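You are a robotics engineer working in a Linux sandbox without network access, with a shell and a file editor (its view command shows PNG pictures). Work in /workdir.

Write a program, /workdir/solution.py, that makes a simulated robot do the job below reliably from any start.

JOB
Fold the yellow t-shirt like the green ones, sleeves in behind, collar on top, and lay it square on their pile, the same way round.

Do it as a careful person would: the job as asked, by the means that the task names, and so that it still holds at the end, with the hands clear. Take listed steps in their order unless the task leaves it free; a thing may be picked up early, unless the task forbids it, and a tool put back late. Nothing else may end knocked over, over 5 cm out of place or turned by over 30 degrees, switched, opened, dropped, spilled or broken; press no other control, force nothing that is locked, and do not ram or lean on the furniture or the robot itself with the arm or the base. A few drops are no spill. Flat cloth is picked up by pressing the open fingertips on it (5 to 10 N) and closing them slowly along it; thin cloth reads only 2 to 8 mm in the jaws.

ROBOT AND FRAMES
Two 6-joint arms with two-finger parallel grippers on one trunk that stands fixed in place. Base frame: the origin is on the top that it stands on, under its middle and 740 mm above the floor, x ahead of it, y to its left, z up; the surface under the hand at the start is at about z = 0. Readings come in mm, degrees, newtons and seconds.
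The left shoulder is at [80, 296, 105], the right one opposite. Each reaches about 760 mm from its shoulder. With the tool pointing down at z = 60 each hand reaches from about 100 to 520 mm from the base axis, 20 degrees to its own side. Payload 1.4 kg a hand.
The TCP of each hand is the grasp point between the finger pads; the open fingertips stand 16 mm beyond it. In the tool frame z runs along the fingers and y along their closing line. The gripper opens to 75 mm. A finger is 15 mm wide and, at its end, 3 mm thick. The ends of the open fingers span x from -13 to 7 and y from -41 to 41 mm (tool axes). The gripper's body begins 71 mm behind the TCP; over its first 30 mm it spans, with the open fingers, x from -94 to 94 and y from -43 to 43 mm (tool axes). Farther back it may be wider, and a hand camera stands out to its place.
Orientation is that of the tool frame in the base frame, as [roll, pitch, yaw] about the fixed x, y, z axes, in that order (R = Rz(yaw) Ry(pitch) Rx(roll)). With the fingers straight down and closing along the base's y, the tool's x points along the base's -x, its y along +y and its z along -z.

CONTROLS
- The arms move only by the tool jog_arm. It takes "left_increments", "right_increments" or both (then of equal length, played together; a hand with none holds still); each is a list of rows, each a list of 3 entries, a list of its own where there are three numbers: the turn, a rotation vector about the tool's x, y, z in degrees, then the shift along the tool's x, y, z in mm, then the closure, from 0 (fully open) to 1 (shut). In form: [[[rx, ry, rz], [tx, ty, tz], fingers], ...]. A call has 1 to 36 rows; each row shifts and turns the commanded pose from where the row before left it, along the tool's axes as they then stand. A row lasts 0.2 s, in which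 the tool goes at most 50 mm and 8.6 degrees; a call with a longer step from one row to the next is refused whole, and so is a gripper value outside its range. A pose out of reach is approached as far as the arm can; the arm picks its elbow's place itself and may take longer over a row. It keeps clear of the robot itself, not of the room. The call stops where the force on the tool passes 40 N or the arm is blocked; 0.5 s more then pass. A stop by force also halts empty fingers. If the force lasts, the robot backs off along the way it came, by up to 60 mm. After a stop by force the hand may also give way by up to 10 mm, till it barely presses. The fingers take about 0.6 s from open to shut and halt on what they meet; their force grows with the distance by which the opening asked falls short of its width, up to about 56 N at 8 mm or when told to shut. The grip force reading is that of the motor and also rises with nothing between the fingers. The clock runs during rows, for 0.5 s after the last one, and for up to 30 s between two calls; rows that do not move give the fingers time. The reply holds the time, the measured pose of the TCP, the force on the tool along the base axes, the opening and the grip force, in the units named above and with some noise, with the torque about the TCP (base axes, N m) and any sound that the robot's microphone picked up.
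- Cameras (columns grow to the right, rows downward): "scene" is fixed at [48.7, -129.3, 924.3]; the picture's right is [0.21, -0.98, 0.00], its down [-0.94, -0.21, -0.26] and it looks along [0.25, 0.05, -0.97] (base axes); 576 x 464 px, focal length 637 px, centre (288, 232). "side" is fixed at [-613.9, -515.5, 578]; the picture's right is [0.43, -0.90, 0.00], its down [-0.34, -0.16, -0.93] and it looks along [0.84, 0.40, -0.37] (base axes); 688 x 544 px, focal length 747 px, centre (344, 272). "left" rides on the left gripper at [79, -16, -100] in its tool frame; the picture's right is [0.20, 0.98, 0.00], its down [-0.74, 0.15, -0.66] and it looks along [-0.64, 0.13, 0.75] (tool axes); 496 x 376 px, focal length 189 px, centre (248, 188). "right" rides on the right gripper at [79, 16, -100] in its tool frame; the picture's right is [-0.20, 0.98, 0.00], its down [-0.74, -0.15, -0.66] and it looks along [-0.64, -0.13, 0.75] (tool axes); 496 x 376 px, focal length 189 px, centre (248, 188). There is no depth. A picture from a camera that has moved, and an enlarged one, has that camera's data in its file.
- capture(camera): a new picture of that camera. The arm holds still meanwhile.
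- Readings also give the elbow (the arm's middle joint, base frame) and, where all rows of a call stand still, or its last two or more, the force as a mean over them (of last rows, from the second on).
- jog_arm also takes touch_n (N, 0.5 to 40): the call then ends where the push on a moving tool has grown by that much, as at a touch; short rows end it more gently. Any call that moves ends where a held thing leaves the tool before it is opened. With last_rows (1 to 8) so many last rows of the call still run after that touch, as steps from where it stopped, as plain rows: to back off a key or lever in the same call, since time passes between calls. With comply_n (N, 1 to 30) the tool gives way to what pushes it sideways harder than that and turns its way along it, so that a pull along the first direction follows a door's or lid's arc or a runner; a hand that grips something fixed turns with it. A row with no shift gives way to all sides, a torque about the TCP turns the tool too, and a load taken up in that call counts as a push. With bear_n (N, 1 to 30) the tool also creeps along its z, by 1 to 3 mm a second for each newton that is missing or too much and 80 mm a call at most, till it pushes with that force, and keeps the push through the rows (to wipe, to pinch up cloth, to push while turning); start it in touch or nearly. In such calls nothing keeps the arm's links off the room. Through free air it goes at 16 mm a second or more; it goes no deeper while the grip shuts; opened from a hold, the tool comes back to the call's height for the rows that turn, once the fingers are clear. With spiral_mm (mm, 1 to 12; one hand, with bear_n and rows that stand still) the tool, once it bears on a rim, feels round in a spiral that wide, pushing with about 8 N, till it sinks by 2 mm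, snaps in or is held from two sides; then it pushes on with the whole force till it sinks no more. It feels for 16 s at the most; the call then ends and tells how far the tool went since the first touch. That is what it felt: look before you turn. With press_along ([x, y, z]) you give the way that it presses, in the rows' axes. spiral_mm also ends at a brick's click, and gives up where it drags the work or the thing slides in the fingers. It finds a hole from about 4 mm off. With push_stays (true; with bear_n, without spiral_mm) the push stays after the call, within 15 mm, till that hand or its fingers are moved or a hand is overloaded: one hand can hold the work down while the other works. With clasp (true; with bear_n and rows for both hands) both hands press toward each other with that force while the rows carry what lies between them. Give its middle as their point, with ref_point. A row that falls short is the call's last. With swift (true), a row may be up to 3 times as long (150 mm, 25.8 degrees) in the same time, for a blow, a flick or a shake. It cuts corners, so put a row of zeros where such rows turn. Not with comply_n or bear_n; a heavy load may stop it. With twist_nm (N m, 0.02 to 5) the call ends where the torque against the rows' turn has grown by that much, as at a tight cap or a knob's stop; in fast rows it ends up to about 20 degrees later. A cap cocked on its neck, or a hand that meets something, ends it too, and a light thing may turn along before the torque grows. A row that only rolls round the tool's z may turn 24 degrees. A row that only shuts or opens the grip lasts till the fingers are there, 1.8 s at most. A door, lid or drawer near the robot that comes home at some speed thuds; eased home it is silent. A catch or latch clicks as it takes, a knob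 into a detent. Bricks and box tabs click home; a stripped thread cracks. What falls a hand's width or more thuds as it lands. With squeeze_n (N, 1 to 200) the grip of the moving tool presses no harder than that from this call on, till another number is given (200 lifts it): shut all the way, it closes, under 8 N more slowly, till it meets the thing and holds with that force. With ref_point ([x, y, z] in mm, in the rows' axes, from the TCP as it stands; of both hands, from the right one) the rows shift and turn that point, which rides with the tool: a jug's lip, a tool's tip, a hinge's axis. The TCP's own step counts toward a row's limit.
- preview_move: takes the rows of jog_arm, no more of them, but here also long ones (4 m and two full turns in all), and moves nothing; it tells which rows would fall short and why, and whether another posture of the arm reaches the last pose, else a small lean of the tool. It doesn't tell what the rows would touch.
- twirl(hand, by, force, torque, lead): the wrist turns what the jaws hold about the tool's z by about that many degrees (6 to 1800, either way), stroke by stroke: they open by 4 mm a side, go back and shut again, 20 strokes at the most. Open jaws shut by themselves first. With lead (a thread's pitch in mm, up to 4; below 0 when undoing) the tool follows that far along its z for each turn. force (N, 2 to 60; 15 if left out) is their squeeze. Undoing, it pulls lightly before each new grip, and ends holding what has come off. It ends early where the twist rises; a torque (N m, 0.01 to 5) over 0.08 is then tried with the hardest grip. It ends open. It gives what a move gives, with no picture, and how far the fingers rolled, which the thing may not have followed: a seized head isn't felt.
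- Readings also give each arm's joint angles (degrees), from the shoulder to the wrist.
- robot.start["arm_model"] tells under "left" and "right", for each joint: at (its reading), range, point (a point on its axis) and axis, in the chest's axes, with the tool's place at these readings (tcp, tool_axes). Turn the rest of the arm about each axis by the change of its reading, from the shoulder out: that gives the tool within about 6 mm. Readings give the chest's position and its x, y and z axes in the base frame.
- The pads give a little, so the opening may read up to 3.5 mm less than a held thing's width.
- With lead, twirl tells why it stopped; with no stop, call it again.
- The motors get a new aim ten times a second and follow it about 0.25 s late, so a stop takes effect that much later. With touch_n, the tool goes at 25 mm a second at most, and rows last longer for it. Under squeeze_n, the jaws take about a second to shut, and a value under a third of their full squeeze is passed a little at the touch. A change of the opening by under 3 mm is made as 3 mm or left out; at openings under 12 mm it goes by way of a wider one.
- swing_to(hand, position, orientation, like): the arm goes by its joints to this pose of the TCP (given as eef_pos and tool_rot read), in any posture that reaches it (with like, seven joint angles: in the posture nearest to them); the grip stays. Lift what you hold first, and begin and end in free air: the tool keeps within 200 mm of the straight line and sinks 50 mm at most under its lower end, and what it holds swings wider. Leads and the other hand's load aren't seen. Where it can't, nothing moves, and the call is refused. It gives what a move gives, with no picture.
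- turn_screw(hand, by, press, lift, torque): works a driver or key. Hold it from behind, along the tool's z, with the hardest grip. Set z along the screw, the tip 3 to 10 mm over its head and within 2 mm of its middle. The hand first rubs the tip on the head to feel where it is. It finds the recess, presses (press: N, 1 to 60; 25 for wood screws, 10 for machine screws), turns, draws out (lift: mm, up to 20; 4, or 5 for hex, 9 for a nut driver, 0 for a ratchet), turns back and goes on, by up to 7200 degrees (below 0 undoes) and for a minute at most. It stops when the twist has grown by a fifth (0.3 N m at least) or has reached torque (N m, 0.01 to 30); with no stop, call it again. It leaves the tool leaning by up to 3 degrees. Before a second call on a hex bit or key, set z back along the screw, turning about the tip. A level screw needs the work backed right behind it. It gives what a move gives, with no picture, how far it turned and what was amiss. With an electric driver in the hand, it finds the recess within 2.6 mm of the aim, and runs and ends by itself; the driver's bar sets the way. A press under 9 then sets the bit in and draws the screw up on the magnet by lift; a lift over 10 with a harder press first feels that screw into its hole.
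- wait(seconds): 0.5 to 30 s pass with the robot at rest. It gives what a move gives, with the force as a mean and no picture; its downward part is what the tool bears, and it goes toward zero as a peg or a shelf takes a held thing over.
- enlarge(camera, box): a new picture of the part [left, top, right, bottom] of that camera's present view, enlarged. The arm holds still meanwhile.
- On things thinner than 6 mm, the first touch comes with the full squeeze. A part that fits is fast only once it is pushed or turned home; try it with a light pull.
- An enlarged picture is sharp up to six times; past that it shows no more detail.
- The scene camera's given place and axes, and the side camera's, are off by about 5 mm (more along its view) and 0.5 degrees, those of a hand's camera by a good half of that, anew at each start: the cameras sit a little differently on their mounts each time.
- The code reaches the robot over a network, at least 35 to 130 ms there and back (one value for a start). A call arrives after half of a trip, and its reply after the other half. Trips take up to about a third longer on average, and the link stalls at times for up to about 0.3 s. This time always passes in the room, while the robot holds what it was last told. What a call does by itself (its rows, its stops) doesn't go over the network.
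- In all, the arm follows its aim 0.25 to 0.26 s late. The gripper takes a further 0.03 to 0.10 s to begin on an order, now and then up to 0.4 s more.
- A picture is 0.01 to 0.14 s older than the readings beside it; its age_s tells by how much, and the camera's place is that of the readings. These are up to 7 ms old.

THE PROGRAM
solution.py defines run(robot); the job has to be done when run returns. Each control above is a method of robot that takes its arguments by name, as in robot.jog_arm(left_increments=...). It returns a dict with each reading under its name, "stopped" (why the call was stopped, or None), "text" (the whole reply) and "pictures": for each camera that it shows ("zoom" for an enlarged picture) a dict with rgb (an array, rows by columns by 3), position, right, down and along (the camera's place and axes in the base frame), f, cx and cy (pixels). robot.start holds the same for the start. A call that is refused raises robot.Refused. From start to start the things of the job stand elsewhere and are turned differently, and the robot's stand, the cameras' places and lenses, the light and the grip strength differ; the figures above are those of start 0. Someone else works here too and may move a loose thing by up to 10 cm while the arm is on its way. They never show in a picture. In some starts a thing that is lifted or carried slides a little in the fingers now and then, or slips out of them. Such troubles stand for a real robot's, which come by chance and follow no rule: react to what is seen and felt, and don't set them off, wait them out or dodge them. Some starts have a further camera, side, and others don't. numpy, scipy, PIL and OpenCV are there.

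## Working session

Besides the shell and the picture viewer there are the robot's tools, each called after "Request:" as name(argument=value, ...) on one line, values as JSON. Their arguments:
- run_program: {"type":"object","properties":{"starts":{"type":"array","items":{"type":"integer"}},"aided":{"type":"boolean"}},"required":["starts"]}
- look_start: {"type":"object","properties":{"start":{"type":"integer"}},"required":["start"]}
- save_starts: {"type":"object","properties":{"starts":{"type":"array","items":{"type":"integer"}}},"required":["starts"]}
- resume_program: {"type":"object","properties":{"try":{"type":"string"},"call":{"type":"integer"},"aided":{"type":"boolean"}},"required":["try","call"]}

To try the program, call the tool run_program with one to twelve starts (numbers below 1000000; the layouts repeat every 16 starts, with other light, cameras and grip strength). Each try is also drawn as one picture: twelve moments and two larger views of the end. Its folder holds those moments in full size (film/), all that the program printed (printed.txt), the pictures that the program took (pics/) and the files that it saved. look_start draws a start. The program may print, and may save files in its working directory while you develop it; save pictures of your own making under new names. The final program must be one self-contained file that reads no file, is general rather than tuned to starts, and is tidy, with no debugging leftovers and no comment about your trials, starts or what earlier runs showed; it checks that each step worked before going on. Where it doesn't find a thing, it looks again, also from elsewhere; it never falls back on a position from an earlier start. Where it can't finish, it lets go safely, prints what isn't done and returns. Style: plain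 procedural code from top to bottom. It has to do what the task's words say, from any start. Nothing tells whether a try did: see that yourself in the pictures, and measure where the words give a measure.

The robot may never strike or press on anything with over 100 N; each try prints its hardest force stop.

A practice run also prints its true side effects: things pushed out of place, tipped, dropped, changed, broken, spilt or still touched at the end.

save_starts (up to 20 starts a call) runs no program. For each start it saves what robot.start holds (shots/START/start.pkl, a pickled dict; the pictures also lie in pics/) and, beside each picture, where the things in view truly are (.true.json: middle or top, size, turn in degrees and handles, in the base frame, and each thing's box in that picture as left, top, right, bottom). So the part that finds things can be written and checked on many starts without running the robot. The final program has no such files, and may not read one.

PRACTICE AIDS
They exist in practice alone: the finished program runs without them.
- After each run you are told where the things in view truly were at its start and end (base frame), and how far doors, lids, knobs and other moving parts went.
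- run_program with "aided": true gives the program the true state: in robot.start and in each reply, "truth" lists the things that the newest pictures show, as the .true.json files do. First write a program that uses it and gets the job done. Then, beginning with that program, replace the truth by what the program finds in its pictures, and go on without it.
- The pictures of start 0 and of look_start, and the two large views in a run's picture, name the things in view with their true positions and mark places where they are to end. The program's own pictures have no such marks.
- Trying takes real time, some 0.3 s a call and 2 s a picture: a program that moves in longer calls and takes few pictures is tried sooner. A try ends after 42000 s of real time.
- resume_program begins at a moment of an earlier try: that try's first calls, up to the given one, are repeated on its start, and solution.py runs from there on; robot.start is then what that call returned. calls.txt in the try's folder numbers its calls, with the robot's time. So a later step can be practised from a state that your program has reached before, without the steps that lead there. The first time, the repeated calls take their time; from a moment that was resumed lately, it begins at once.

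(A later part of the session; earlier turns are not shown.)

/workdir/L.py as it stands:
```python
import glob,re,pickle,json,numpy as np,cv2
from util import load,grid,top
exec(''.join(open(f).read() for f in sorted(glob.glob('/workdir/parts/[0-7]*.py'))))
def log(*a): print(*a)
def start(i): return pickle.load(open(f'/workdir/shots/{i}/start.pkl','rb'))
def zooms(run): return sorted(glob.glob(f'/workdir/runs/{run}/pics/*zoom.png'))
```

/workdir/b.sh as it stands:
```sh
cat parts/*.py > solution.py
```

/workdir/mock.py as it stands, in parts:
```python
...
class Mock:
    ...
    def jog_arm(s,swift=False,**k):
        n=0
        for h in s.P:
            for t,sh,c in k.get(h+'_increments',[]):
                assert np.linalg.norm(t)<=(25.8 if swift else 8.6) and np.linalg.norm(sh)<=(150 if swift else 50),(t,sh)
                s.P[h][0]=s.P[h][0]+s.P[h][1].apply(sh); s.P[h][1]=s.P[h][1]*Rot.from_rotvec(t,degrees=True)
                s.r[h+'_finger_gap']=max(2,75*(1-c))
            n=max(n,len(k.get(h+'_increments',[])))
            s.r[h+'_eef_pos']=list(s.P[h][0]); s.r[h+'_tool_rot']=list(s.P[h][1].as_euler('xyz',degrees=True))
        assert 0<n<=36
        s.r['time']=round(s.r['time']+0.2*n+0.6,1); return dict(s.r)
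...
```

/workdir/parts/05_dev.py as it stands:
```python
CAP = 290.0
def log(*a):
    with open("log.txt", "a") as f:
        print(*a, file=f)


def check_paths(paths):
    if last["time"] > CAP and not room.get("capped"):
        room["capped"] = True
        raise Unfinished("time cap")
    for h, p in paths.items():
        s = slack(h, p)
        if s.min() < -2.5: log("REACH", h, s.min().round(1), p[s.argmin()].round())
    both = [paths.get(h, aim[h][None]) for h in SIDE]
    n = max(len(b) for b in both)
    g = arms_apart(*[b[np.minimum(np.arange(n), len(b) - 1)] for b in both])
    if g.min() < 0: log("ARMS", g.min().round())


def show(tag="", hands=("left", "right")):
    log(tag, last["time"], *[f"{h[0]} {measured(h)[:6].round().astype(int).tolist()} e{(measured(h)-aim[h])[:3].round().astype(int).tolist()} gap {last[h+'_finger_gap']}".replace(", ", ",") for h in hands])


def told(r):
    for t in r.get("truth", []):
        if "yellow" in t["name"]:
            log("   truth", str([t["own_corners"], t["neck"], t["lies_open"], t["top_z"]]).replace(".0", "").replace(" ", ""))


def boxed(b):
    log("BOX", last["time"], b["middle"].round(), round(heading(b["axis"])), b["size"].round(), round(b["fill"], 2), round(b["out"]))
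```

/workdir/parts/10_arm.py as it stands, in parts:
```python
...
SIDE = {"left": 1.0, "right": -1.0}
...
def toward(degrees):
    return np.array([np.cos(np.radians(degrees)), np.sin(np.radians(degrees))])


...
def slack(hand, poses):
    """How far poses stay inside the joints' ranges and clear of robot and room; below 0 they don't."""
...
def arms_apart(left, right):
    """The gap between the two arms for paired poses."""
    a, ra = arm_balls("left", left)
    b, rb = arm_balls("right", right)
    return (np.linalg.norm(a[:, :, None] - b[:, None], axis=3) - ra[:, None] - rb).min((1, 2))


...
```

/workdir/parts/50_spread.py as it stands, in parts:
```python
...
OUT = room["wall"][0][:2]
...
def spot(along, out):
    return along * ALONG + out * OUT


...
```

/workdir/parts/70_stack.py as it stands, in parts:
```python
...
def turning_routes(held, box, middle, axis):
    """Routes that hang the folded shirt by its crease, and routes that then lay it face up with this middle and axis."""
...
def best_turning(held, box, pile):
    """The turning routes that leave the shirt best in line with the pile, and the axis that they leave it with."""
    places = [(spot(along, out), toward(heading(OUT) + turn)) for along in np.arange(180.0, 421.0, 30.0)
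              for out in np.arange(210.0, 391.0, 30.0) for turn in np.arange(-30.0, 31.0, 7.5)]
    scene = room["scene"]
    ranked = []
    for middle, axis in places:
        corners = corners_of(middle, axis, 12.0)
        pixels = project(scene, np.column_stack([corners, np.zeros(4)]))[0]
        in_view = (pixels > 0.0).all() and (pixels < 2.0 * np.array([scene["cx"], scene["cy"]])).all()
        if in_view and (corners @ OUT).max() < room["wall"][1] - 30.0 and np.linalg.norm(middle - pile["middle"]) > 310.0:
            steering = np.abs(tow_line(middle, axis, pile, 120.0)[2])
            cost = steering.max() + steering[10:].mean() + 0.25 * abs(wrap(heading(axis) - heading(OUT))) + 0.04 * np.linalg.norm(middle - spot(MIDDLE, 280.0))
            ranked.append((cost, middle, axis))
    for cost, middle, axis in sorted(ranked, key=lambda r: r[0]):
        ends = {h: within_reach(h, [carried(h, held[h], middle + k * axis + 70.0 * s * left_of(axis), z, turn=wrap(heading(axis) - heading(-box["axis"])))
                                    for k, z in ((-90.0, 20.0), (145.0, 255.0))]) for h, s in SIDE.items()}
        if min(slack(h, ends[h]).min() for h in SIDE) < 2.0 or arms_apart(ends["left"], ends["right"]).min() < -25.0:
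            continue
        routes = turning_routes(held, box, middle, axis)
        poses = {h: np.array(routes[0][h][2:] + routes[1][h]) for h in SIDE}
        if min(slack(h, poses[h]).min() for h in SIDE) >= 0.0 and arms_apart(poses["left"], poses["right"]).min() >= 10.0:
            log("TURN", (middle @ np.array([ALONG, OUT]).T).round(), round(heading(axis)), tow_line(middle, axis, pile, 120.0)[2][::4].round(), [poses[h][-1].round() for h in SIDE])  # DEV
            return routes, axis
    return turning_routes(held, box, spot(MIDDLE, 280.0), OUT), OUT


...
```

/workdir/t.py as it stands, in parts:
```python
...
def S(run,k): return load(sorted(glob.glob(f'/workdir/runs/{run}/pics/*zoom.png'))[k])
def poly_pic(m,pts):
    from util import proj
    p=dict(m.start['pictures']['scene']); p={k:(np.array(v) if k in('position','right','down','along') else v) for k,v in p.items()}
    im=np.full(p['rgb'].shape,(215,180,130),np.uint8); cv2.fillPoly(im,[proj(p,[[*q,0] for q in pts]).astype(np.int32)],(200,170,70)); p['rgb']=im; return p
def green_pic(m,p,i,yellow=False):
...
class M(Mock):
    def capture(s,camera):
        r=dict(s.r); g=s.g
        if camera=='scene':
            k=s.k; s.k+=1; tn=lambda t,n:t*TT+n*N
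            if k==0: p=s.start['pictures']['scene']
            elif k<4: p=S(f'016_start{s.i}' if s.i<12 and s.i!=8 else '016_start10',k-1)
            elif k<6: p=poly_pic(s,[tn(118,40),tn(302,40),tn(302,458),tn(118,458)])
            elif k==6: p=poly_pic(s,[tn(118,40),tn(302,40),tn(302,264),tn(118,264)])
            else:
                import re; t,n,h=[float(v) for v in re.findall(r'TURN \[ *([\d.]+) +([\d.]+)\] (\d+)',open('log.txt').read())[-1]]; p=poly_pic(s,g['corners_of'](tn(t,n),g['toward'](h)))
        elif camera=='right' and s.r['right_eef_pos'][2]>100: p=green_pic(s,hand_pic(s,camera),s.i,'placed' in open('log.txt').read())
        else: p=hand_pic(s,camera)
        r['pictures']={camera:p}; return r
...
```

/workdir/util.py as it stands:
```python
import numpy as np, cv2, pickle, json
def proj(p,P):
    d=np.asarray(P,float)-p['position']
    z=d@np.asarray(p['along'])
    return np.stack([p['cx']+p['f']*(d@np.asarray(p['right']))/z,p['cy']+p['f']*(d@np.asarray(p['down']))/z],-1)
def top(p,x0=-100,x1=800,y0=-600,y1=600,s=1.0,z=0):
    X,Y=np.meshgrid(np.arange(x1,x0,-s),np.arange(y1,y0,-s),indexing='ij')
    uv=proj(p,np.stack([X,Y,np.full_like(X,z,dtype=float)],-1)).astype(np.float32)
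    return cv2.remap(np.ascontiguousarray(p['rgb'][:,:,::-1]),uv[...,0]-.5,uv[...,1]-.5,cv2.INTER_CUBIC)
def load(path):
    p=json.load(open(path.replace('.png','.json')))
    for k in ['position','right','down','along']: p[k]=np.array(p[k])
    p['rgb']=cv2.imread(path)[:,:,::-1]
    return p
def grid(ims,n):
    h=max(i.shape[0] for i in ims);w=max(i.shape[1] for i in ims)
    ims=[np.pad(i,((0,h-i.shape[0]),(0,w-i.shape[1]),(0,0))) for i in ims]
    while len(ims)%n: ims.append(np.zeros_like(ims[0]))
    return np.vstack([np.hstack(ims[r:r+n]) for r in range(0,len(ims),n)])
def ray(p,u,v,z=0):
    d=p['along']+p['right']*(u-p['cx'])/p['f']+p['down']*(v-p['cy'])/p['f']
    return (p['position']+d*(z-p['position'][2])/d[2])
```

```bash
cd /workdir && cut -c1-200 /tmp/m/log.txt; wc -l parts/*
```

```text
LOOK 2.4 area 31 print 0
  hem 200 nan [221. 196. 144.] 61
  hover 4.8 r [169,-173,39,-5,0,0] e[0,0,0] gap 45.0
  pinch 8.2 r [169,-173,17,-5,0,0] e[0,0,0] gap 2
  hover 16.6 l [362,164,20,0,0,-18] e[0,0,0] gap 36.0
  pinch 20.0 l [351,169,-25,0,0,-18] e[0,0,0] gap 2
LOOK 31.0 area 115 print 0
  hem 289 7.0 [307. 312. 317.] 42
  hover 34.6 l [369,228,20,0,0,35] e[0,0,0] gap 36.0 r [542,37,20,35,-4,6] e[0,0,0] gap 36.0
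  pinch 38.0 l [358,231,-24,0,0,35] e[0,0,0] gap 2 r [527,26,-43,35,-4,6] e[0,0,0] gap 2
LOOK 49.8 area 130 print 0
  flat 130 312 424 12.0 [206. 462.] 43
  hover 53.0 l [345,280,20,10,11,-49] e[0,0,0] gap 36.0 r [92,56,20,0,0,9] e[0,0,0] gap 36.0
  edge left None [345. 280.  -5.]
  edge right None [92. 56. -7.]
  pinch 56.4 l [347,268,-22,10,11,-49] e[0,0,0] gap 2 r [108,39,-27,0,0,9] e[0,0,0] gap 2
  hover 65.8 l [495,100,20,4,3,-36] e[0,0,0] gap 36.0 r [280,-130,20,0,0,-2] e[0,0,0] gap 36.0
  edge left None [495. 100. -11.]
  edge right None [ 280. -130.   -5.]
  pinch 69.2 l [477,124,-36,4,3,-36] e[0,0,0] gap 2 r [259,-123,-21,0,0,-2] e[0,0,0] gap 2
STRIP 75.4 [[9, 96, 93, 92, 89, 88, 86, 83, 82, 79], [83, 85, 87, 89, 92, 93, 96, 97, 99, 102]] [ 97. 102.]
HALF 75.4 416 182 [[17.0, 90.0], [17.0, 89.0]] 1
  hover 79.0 l [383,228,20,3,4,-46] e[0,0,0] gap 36.0 r [503,106,20,35,1,-1] e[0,0,0] gap 36.0
  edge left None [383. 228.  -6.]
  edge right None [503. 106. -15.]
  pinch 82.4 l [381,215,-25,3,4,-46] e[0,0,0] gap 2 r [476,106,-44,35,1,-1] e[0,0,0] gap 2
  half 86.4 l [151,-39,24,4,3,-106] e[0,0,0] gap 2 r [248,-133,24,0,5,-4] e[0,0,0] gap 2
BOX 90.8 [244. -40.] -136 [223. 183.] 1.0 4
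PILE 94.0 [ 463. -420.  310.   45.   30.   90.    1.] [ 4.545e+02 -4.017e+02  2.920e+01 -3.000e-01 -9.000e-01  2.100e+00] 1.01 0.9
  hover 97.6 l [268,83,20,20,1,-3] e[0,0,0] gap 36.0 r [370,-17,20,0,15,88] e[0,0,0] gap 36.0
  edge left None [268.  83.  -5.]
  edge right None [370. -17.  -9.]
  pinch 101.0 l [248,78,-23,20,1,-3] e[0,0,0] gap 2 r [347,-39,-31,0,15,88] e[0,0,0] gap 2
  turned 108.4 l [234,40,20,14,28,-12] e[0,0,0] gap 2 r [336,-59,20,25,20,94] e[0,0,0] gap 2
   32 parts/05_dev.py
  239 parts/10_arm.py
  218 parts/20_hands.py
  162 parts/30_sight.py
   68 parts/40_pile.py
  150 parts/50_spread.py
   77 parts/60_fold.py
  167 parts/70_stack.py
   48 parts/80_job.py
 1161 total
```

```bash
cd /workdir && cat > /tmp/e.py <<'E'
from L import *
np.set_printoptions(suppress=True,linewidth=200)
box={'middle':spot(210,152),'axis':-OUT,'size':np.array([224.,184])}
for rs in ((88,15),(-88,-15),(75,0),(-75,0),(60,0),(-60,0),(0,0)):
  held={'left':np.array([268,83,0,10,0,-3,1.]),'right':np.array([370,-17,0,0,rs[1],rs[0],1.])}
  for t,n,h in ((210,280,45),(300,300,30),(330,360,22),(240,300,60)):
    hang,lay=turning_routes(held,box,spot(t,n),toward(h))
    P={k:np.array(hang[k]+lay[k]) for k in SIDE}
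    print(rs,t,n,h,slack('left',P['left']).round(),slack('right',P['right']).round(),arms_apart(P['left'],P['right']).round())
E
python - < /tmp/e.py
```

```text
(88, 15) 210 280 45 [35. 20.  4.  2.  4. 28. 25.] [13.  2.  1. 14.  5.  4. 24.] [33. 20. 25. 28. 14. 21. 18.]
(88, 15) 300 300 30 [35. 20.  4. 10.  4. 28. 26.] [13.  2.  1.  8. 14.  5. 24.] [33. 20. 25. 15. 22. 21. 18.]
(88, 15) 330 360 22 [35. 20.  4. -7. -0. 23. 26.] [13.  2.  1.  4. 15. 11. 17.] [33. 20. 25. 24. 24. 22. 18.]
(88, 15) 240 300 60 [35. 20.  4.  1.  0. 30. 26.] [13.  2.  1. 17. 11.  9. 24.] [33. 20. 25. 18. 14. 29. 18.]
(-88, -15) 210 280 45 [18. 26.  1.  2.  4. 28. 25.] [15.  2.  3.  5. 15.  4. 25.] [28. 14. 15. 26. 15. 17. 12.]
(-88, -15) 300 300 30 [18. 26.  1. 10.  4. 28. 26.] [15.  2.  3.  6. 18.  3. 25.] [28. 14. 15. 20. 25. 17. 12.]
(-88, -15) 330 360 22 [18. 26.  1. -7. -0. 23. 26.] [15.  2.  3. 13.  5. 14. 25.] [28. 14. 15. 29. 27. 20. 12.]
(-88, -15) 240 300 60 [18. 26.  1.  4.  3. 30. 26.] [15.  2.  3.  5.  3.  5.  3.] [28. 14. 15. 20. 16. 30. 12.]
(75, 0) 210 280 45 [29. 26.  1.  0.  2. 28. 21.] [13.  1.  1.  7. 18.  2. 23.] [16. 26. 18. 24. 14. 17. 32.]
(75, 0) 300 300 30 [29. 26.  1. 10.  1. 28. 21.] [13.  1.  1. 14.  5.  2. 23.] [16. 26. 18. 25. 13. 17. 32.]
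(75, 0) 330 360 22 [29. 26.  1. -7. -0. 23. 21.] [13.  1.  1.  9.  2. 16. 23.] [16. 26. 18. 30. 25. 21. 32.]
(75, 0) 240 300 60 [29. 26.  1.  3.  4. 30. 21.] [13.  1.  1. 18.  8.  3. 23.] [16. 26. 18. 27. 13. 30. 32.]
(-75, 0) 210 280 45 [29. 26.  1.  2.  4. 28. 25.] [14.  0.  2. 12.  1.  1. 23.] [21. 27. 13. 26. 13. 20. 16.]
(-75, 0) 300 300 30 [29. 26.  1. 10.  4. 28. 26.] [14.  0.  2. 13.  4.  7. 23.] [21. 27. 13. 21. 23. 20. 16.]
(-75, 0) 330 360 22 [29. 26.  1. -7. -0. 23. 26.] [14.  0.  2. 13. 12.  1. 23.] [21. 27. 13. 13. 29. 22. 16.]
(-75, 0) 240 300 60 [29. 26.  1.  4.  3. 24. 26.] [14.  0.  2. 11. 10.  7. 16.] [21. 27. 13. 18. 13. 12. 16.]
(60, 0) 210 280 45 [29. 20.  0.  3.  4. 28. 25.] [12.  1.  2. 18.  8.  5. 29.] [21. 13. 18. 35. 22. 21. 13.]
(60, 0) 300 300 30 [29. 20.  0.  7.  7. 28. 26.] [12.  1.  2.  3. 13.  6. 29.] [21. 13. 18. 26. 19. 22. 13.]
(60, 0) 330 360 22 [29. 20.  0. -7. -0. 23. 26.] [12.  1.  2. 16.  8.  2. 29.] [21. 13. 18. 30. 21. 28. 13.]
(60, 0) 240 300 60 [29. 20.  0.  3.  4. 24. 26.] [12.  1.  2.  7. 16.  6. 29.] [21. 13. 18. 45. 39. 21. 13.]
(-60, 0) 210 280 45 [29. 20.  1.  0.  4. 28. 25.] [12.  1.  1. 18.  7.  5. 22.] [26. 12. 15. 14. 15. 25. 23.]
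(-60, 0) 300 300 30 [29. 20.  1. 10.  4. 28. 26.] [12.  1.  1. 19. 10.  3. 22.] [26. 12. 15. 24. 26. 26. 23.]
(-60, 0) 330 360 22 [29. 20.  1. -7. -0. 23. 26.] [12.  1.  1.  2. 18.  7. 22.] [26. 12. 15. 15. 34. 28. 23.]
(-60, 0) 240 300 60 [29. 20.  1.  4.  3. 24. 26.] [12.  1.  1. 15. 14.  2. 22.] [26. 12. 15. 17. 13. 17. 23.]
(0, 0) 210 280 45 [40. 15.  0.  3.  4. 16. 27.] [10.  4.  4.  9. 19.  8. 31.] [28. 30. 28. 32. 22. 24. 26.]
(0, 0) 300 300 30 [40. 15.  0.  7.  7. 14. 35.] [10.  4.  4. 11.  1.  4. 31.] [28. 30. 28. 41. 32. 25. 26.]
(0, 0) 330 360 22 [40. 15.  0. -7. -0.  7. 35.] [10.  4.  4.  3. 13. 15. 31.] [28. 30. 28. 50. 44. 12. 26.]
(0, 0) 240 300 60 [40. 15.  0.  3.  2. 11. 14.] [10.  4.  4. 11. 11.  5. 31.] [28. 30. 28. 19. 15. 13. 24.]
```

```bash
cd /workdir && sed -i 's/for h in SIDE) < 2.0 or arms_apart(ends\["left"\], ends\["right"\]).min() < -25.0/for h in SIDE) < 0.0 or arms_apart(ends["left"], ends["right"]).min() < -70.0/' parts/70_stack.py && sed -i '1a import numpy as np; np.set_printoptions(suppress=True, linewidth=250)' parts/05_dev.py && sh b.sh && python t.py 'TURN,REACH,ARMS,NO GRIP,UNFIN,FINAL,NEAR,placed,PILE' 0 1 2 3 4 5 6 7 8 9 10 11 12 13 14 15 | sed 's/array//g; s/  */ /g; s/\.,/,/g; s/\. / /g'
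```

```text
== 0 T 137.0 cpu 3.8
PILE 94.0 [ 463 -420 310 45 30 90 1.] [ 454.5 -401.7 29.2 -0.3 -0.9 2.1] 1.01 0.9
TURN [420 330.] 38 [ 15 5 -5 -14 -23.] [([418, -56, 20, 23, 22, 7, 1.]), ([ 506, -168, 20, 18, 26, 77, 1.])]
NEAR [ 304 -452 190 30 0 -24 1.] [ 451.1 -400.2 29 -0 0.1 2 ] 1.02 0.9
 placed 126.6 r [409,-508,60,0,0,-24] e[0,0,0] gap 2
FINAL [-5 2.] 0
== 1 T 142.0 cpu 4.3
REACH right -12.8 [ 96 38 -22 3 10 40 1.]
REACH right -7.3 [500 119 -37 32 1 -2 1.]
PILE 95.4 [ 463 -420 310 45 30 90 1.] [ 401.4 -496.4 65.8 -0.8 -0.8 1.4] 1.02 0.8
PILE 96.8 [ 401 -496 310 45 15 90 1.] [ 402.3 -493.1 65.9 -0.1 -0.9 2.1] 1.02 0.7
TURN [180 270.] 46 [9 8 7 6 5.] [([204, 54, 20, 12, 29, -16, 1.]), ([307, -47, 20, 26, 18, 98, 1.])]
NEAR [ 252 -543 190 30 0 -55 1.] [ 398.1 -492.4 66 -0.1 0.6 4.1] 1.02 0.8
 placed 131.0 r [430,-607,60,6,0,-55] e[0,0,0] gap 2
FINAL [-2 2.] -1
== 2 T 137.8 cpu 3.8
REACH right -8.2 [492 105 -38 32 1 -1 1.]
PILE 94.4 [ 463 -420 310 45 30 90 1.] [ 500.1 -365.6 32.9 0.1 0.1 3.1] 1.02 0.7
TURN [420 360.] 46 [ 10 1 -7 -16 -23.] [([439, -50, 20, 21, 24, 2, 1.]), ([ 541, -150, 20, 15, 28, 70, 1.])]
NEAR [ 300 -466 190 15 0 -21 1.] [ 501.8 -367.2 33 -0.3 -0.3 -0.1] 1.02 0.8
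 placed 127.2 r [466,-479,60,3,0,-21] e[0,0,0] gap 2
FINAL [-7 2.] 1Traceback (most recent call last):
  File "/workdir/t.py", line 36, in <module>
    print('\n'.join(l[:190] for l in go(int(i)).split('\n') if any(k in l for k in sys.argv[1].split(','))))
                                     ~~^^^^^^^^
  File "/workdir/t.py", line 33, in go
    g={}; exec(compile(open('/workdir/solution.py').read(),'solution.py','exec'),g); m=M(i); m.g=g; m.i=i; m.k=0; t=time.time(); g['run'](m); print('==',i,'T',m.r['time'],'cpu',round(time.time()-t,1)); return open('log.txt').read()
                                                                                                                                 ~~~~~~~~^^^
  File "solution.py", line 1158, in run
    do_job(robot)
    ~~~~~~^^^^^^^
  File "solution.py", line 1136, in do_job
    strip = fold_sides(robot, shirt, body)
  File "solution.py", line 922, in fold_sides
    shirt = look(robot)
  File "solution.py", line 741, in look
    reply = robot.capture(camera=camera)
  File "/workdir/t.py", line 26, in capture
    import re; t,n,h=[float(v) for v in re.findall(r'TURN \[ *([\d.]+) +([\d.]+)\] (\d+)',open('log.txt').read())[-1]]; p=poly_pic(s,g['corners_of'](tn(t,n),g['toward'](h)))
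                                        ~~~~~~~~~~~~~~~~~~~~~~~~~~~~~~~~~~~~~~~~~~~~~~~~~~~~~~~~~~~~~~~~~~~~~~~~~^^^^
IndexError: list index out of range
```

```bash
cd /workdir && python - <<'E'
s=open('t.py').read()
a=s.index("            if k==0: p="); b=s.index("            else:\n")
s=s[:a]+'''            import inspect; fr=inspect.stack()[2]; who=fr.function
            if k==0: p=s.start['pictures']['scene']
            elif k<4: p=S(f'016_start{s.i}' if s.i<12 and s.i!=8 else '016_start10',k-1)
            elif who=='fold_sides':
                b=s.body=fr.frame.f_locals['body']; e=g['remounted']; p=poly_pic(s,[b['hem']+b['axis']*v+g['left_of'](b['axis'])*u for v,u in ((0,92),(0,-92),(420,-92),(420,92))])
            elif who=='fold_hem_up': b=s.body; p=poly_pic(s,g['corners_of'](b['hem']+b['axis']*308,b['axis']))
'''+s[b:]
s=s.replace("im=np.full(p['rgb'].shape,(215,180,130),np.uint8); cv2.fillPoly(im,[proj(p,[[","q0=m.g['remounted'](p,m.g['room']['scene error']); im=np.full(p['rgb'].shape,(215,180,130),np.uint8); cv2.fillPoly(im,[proj(q0,[[")
s=s.replace("elif k<4: p=S(f'016_start{s.i}' if s.i<12 and s.i!=8 else '016_start10',k-1)","elif k<4:\n                j=s.i if s.i<12 and s.i!=8 else 10; p=S(f'016_start{j}',k-1)\n                if j!=s.i: p=g['remounted'](p,g['scene_error'](pickle.load(open(f'/workdir/shots/{j}/start.pkl','rb'))['pictures']['scene'])-g['room']['scene error'])")
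open('t.py','w').write(s)
s=open('mock.py').read()
s=s.replace("            s.r[h+'_eef_pos']=list(s.P[h][0]); s.r[h+'_tool_rot']","            s.r[h+'_eef_pos']=list(s.P[h][0]+[0,0,max(0,3-(s.P[h][0]+s.P[h][1].apply([-3,0,16]))[2])]); s.r[h+'_tool_rot']")
open('mock.py','w').write(s)
E
python t.py 'TURN,REACH,ARMS,NO GRIP,UNFIN,placed,pinch 8,pinch 7' 1 2 3 4 5 6 7 8 9 10 11 12 13 14 15 | sed 's/array//g; s/  */ /g; s/\.,/,/g; s/\. / /g' | cut -c1-140
```

```text
== 1 T 142.0 cpu 4.5
 pinch 8.2 r [167,-173,17,0,0,15] e[0,0,0] gap 2
REACH right -9.7 [97 45 -9 4 10 40 1.]
 pinch 70.6 l [484,106,3,0,0,112] e[0,0,25] gap 2 r [241,-128,3,0,0,0] e[0,0,16] gap 2
 pinch 84.0 l [390,209,3,4,3,-43] e[0,0,19] gap 2 r [483,101,3,35,0,0] e[0,0,29] gap 2
TURN [180 270.] 46 [9 8 7 6 5.] [([204, 55, 20, 13, 29, -16, 1.]), ([308, -47, 20, 26, 18, 99, 1.])]
 placed 131.0 r [429,-606,60,6,0,-55] e[0,0,0] gap 2
== 2 T 136.8 cpu 3.8
 pinch 8.2 r [167,-173,17,0,0,15] e[0,0,0] gap 2
 pinch 82.2 l [401,208,3,5,8,-57] e[0,0,19] gap 2 r [495,101,3,35,0,0] e[0,0,29] gap 2
TURN [420 360.] 46 [ 10 1 -7 -16 -23.] [([439, -49, 20, 21, 24, 2, 1.]), ([ 542, -150, 20, 15, 28, 70, 1.])]
 placed 126.2 r [467,-479,60,3,0,-21] e[0,0,0] gap 2
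== 3 T 144.6 cpu 4.0
 pinch 8.2 r [167,-177,17,-10,0,0] e[0,0,0] gap 2
 pinch 73.6 l [495,109,3,8,6,-34] e[0,0,25] gap 2 r [241,-116,3,0,0,5] e[0,0,16] gap 2
 pinch 86.4 l [402,215,3,6,8,-54] e[0,0,19] gap 2 r [494,103,3,35,-1,2] e[0,0,29] gap 2
TURN [390 360.] 46 [ 18 3 -11 -26 -36.] [([417, -29, 20, 21, 24, 2, 1.]), ([ 520, -129, 20, 1, 27, -106, 1.])]
 placed 134.0 r [391,-526,60,0,0,-18] e[0,0,0] gap 2
== 4 T 136.6 cpu 3.8
 pinch 8.2 r [167,-175,17,-10,0,0] e[0,0,0] gap 2
 pinch 82.8 l [408,217,3,8,13,-58] e[0,0,19] gap 2 r [507,114,3,40,2,-2] e[0,0,30] gap 2
TURN [420 360.] 46 [ 1 -4 -9 -15 -20.] [([439, -49, 20, 21, 24, 2, 1.]), ([ 542, -150, 20, 15, 28, 69, 1.])]
 placed 126.2 r [430,-475,60,0,0,-18] e[0,0,0] gap 2
== 5 T 135.6 cpu 3.9
 pinch 8.2 r [165,-172,17,-10,0,0] e[0,0,0] gap 2
 pinch 82.2 l [397,208,3,4,3,-44] e[0,0,19] gap 2 r [493,103,3,35,0,-1] e[0,0,29] gap 2
TURN [390 360.] 46 [ 32 8 -14 -38 -50.] [([418, -29, 20, 21, 24, 2, 1.]), ([ 520, -129, 20, 16, 27, 73, 1.])]
 placed 125.4 r [411,-418,60,0,0,0] e[0,0,0] gap 2
== 6 T 138.2 cpu 4.0
 pinch 8.2 r [165,-175,17,-10,0,0] e[0,0,0] gap 2
 pinch 70.8 l [500,116,3,8,6,-36] e[0,0,25] gap 2 r [260,-123,3,0,0,-2] e[0,0,16] gap 2
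 pinch 83.6 l [403,216,3,5,8,-57] e[0,0,19] gap 2 r [499,110,3,35,0,-1] e[0,0,30] gap 2
TURN [210 240.] 76 [1 1 1 1 2.] [([226, -42, 20, -8, 31, -56, 1.]), ([366, -78, 20, 8, 31, 57, 1.])]
 placed 127.6 r [582,-480,60,21,0,-47] e[0,0,0] gap 2
== 7 T 140.0 cpu 4.2
 pinch 8.2 r [167,-173,17,0,0,15] e[0,0,0] gap 2
 pinch 70.2 l [482,122,3,4,3,-37] e[0,0,24] gap 2 r [247,-116,3,0,0,0] e[0,0,16] gap 2
 pinch 83.2 l [382,221,3,4,3,-43] e[0,0,18] gap 2 r [481,116,3,35,0,0] e[0,0,29] gap 2
TURN [180 270.] 61 [ 0 0 0 0 -0.] [([212, 26, 20, 3, 31, -35, 1.]), ([337, -45, 20, 20, 25, 81, 1.])]
 placed 129.4 r [429,-547,60,3,0,-44] e[0,0,0] gap 2
== 8 T 135.4 cpu 3.9
 pinch 8.2 r [165,-173,17,-10,0,0] e[0,0,0] gap 2
 pinch 82.4 l [402,215,3,6,8,-56] e[0,0,19] gap 2 r [496,105,3,35,0,0] e[0,0,29] gap 2
TURN [360 330.] 68 [-13 -14 -17 -20 -24.] [([389, -71, 20, 12, 31, -29, 1.]), ([ 522, -125, 20, 10, 31, 48, 1.])]
 placed 125.0 r [450,-437,60,0,0,-7] e[0,0,0] gap 2
== 9 T 138.8 cpu 3.9
 pinch 8.2 r [167,-175,17,-10,0,0] e[0,0,0] gap 2
 pinch 71.6 l [496,120,3,8,6,-36] e[0,0,25] gap 2 r [258,-119,3,0,0,-2] e[0,0,16] gap 2
 pinch 84.4 l [399,220,3,5,8,-57] e[0,0,19] gap 2 r [495,114,3,35,0,0] e[0,0,30] gap 2
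TURN [420 360.] 46 [ 36 13 -11 -36 -49.] [([438, -50, 20, 21, 24, 2, 1.]), ([ 542, -151, 20, 15, 28, 70, 1.])]
 placed 128.2 r [471,-475,60,6,0,-10] e[0,0,0] gap 2
== 10 T 138.0 cpu 3.8
 pinch 8.2 r [167,-173,17,0,0,15] e[0,0,0] gap 2
 pinch 82.4 l [402,215,3,6,8,-56] e[0,0,19] gap 2 r [496,105,3,35,0,0] e[0,0,29] gap 2
TURN [180 330.] 61 [1 1 1 1 1.] [([254, 69, 20, 9, 30, -22, 1.]), ([379, -2, 20, 20, 25, 81, 1.])]
 placed 127.4 r [499,-501,60,9,0,-53] e[0,0,0] gap 2
== 11 T 146.0 cpu 4.3
 pinch 8.0 r [169,-175,17,0,0,15] e[0,0,0] gap 2
 pinch 73.2 l [488,114,3,2,4,-63] e[0,0,25] gap 2 r [234,-107,3,0,0,8] e[0,0,16] gap 2
 pinch 86.2 l [399,222,3,6,8,-53] e[0,0,19] gap 2 r [487,109,3,35,-2,3] e[0,0,29] gap 2
TURN [240 300.] 61 [ 4 1 -1 -3 -6.] [([275, 5, 20, 7, 31, -27, 1.]), ([ 401, -66, 20, 64, 28, -107, 1.])]
 placed 135.2 r [485,-556,60,12,0,-38] e[0,0,0] gap 2
== 12 T 140.6 cpu 4.1
 pinch 8.2 r [169,-173,17,-5,0,0] e[0,0,0] gap 2
 pinch 82.4 l [400,215,3,6,8,-56] e[0,0,19] gap 2 r [494,107,3,35,0,1] e[0,0,29] gap 2
TURN [180 330.] 68 [ 22 7 -8 -24 -35.] [([260, 55, 20, 5, 31, -32, 1.]), ([ 393, 1, 20, 64, 28, -107, 1.])]
 placed 130.0 r [483,-456,60,6,0,-30] e[0,0,0] gap 2
== 13 T 141.8 cpu 4.4
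 pinch 8.2 r [167,-173,17,0,0,15] e[0,0,0] gap 2
 pinch 82.4 l [402,215,3,6,8,-56] e[0,0,19] gap 2 r [495,107,3,35,0,0] e[0,0,29] gap 2
TURN [390 300.] 38 [6 5 4 3 3.] [([375, -56, 20, 21, 24, 3, 1.]), ([ 464, -170, 20, 19, 26, -101, 1.])]
 placed 130.4 r [448,-644,60,15,0,-40] e[0,0,0] gap 2
== 14 T 138.6 cpu 3.9
 pinch 8.0 r [169,-175,17,0,0,15] e[0,0,0] gap 2
 pinch 82.2 l [403,216,3,6,8,-56] e[0,0,19] gap 2 r [497,105,3,35,0,0] e[0,0,29] gap 2
TURN [390 360.] 46 [ 24 4 -13 -33 -44.] [([417, -28, 20, 26, 24, 2, 1.]), ([ 520, -129, 20, 54, 32, -105, 1.])]
 placed 128.2 r [382,-471,60,0,0,-8] e[0,0,0] gap 2
== 15 T 136.8 cpu 3.8
 pinch 8.2 r [167,-177,17,-10,0,0] e[0,0,0] gap 2
 pinch 82.4 l [402,215,3,6,8,-56] e[0,0,19] gap 2 r [495,107,3,35,0,0] e[0,0,29] gap 2
TURN [330 360.] 46 [2 2 2 2 2.] [([375, 14, 20, 21, 24, 2, 1.]), ([478, -87, 20, 20, 25, 80, 1.])]
 placed 126.2 r [480,-480,60,6,0,-38] e[0,0,0] gap 2
```

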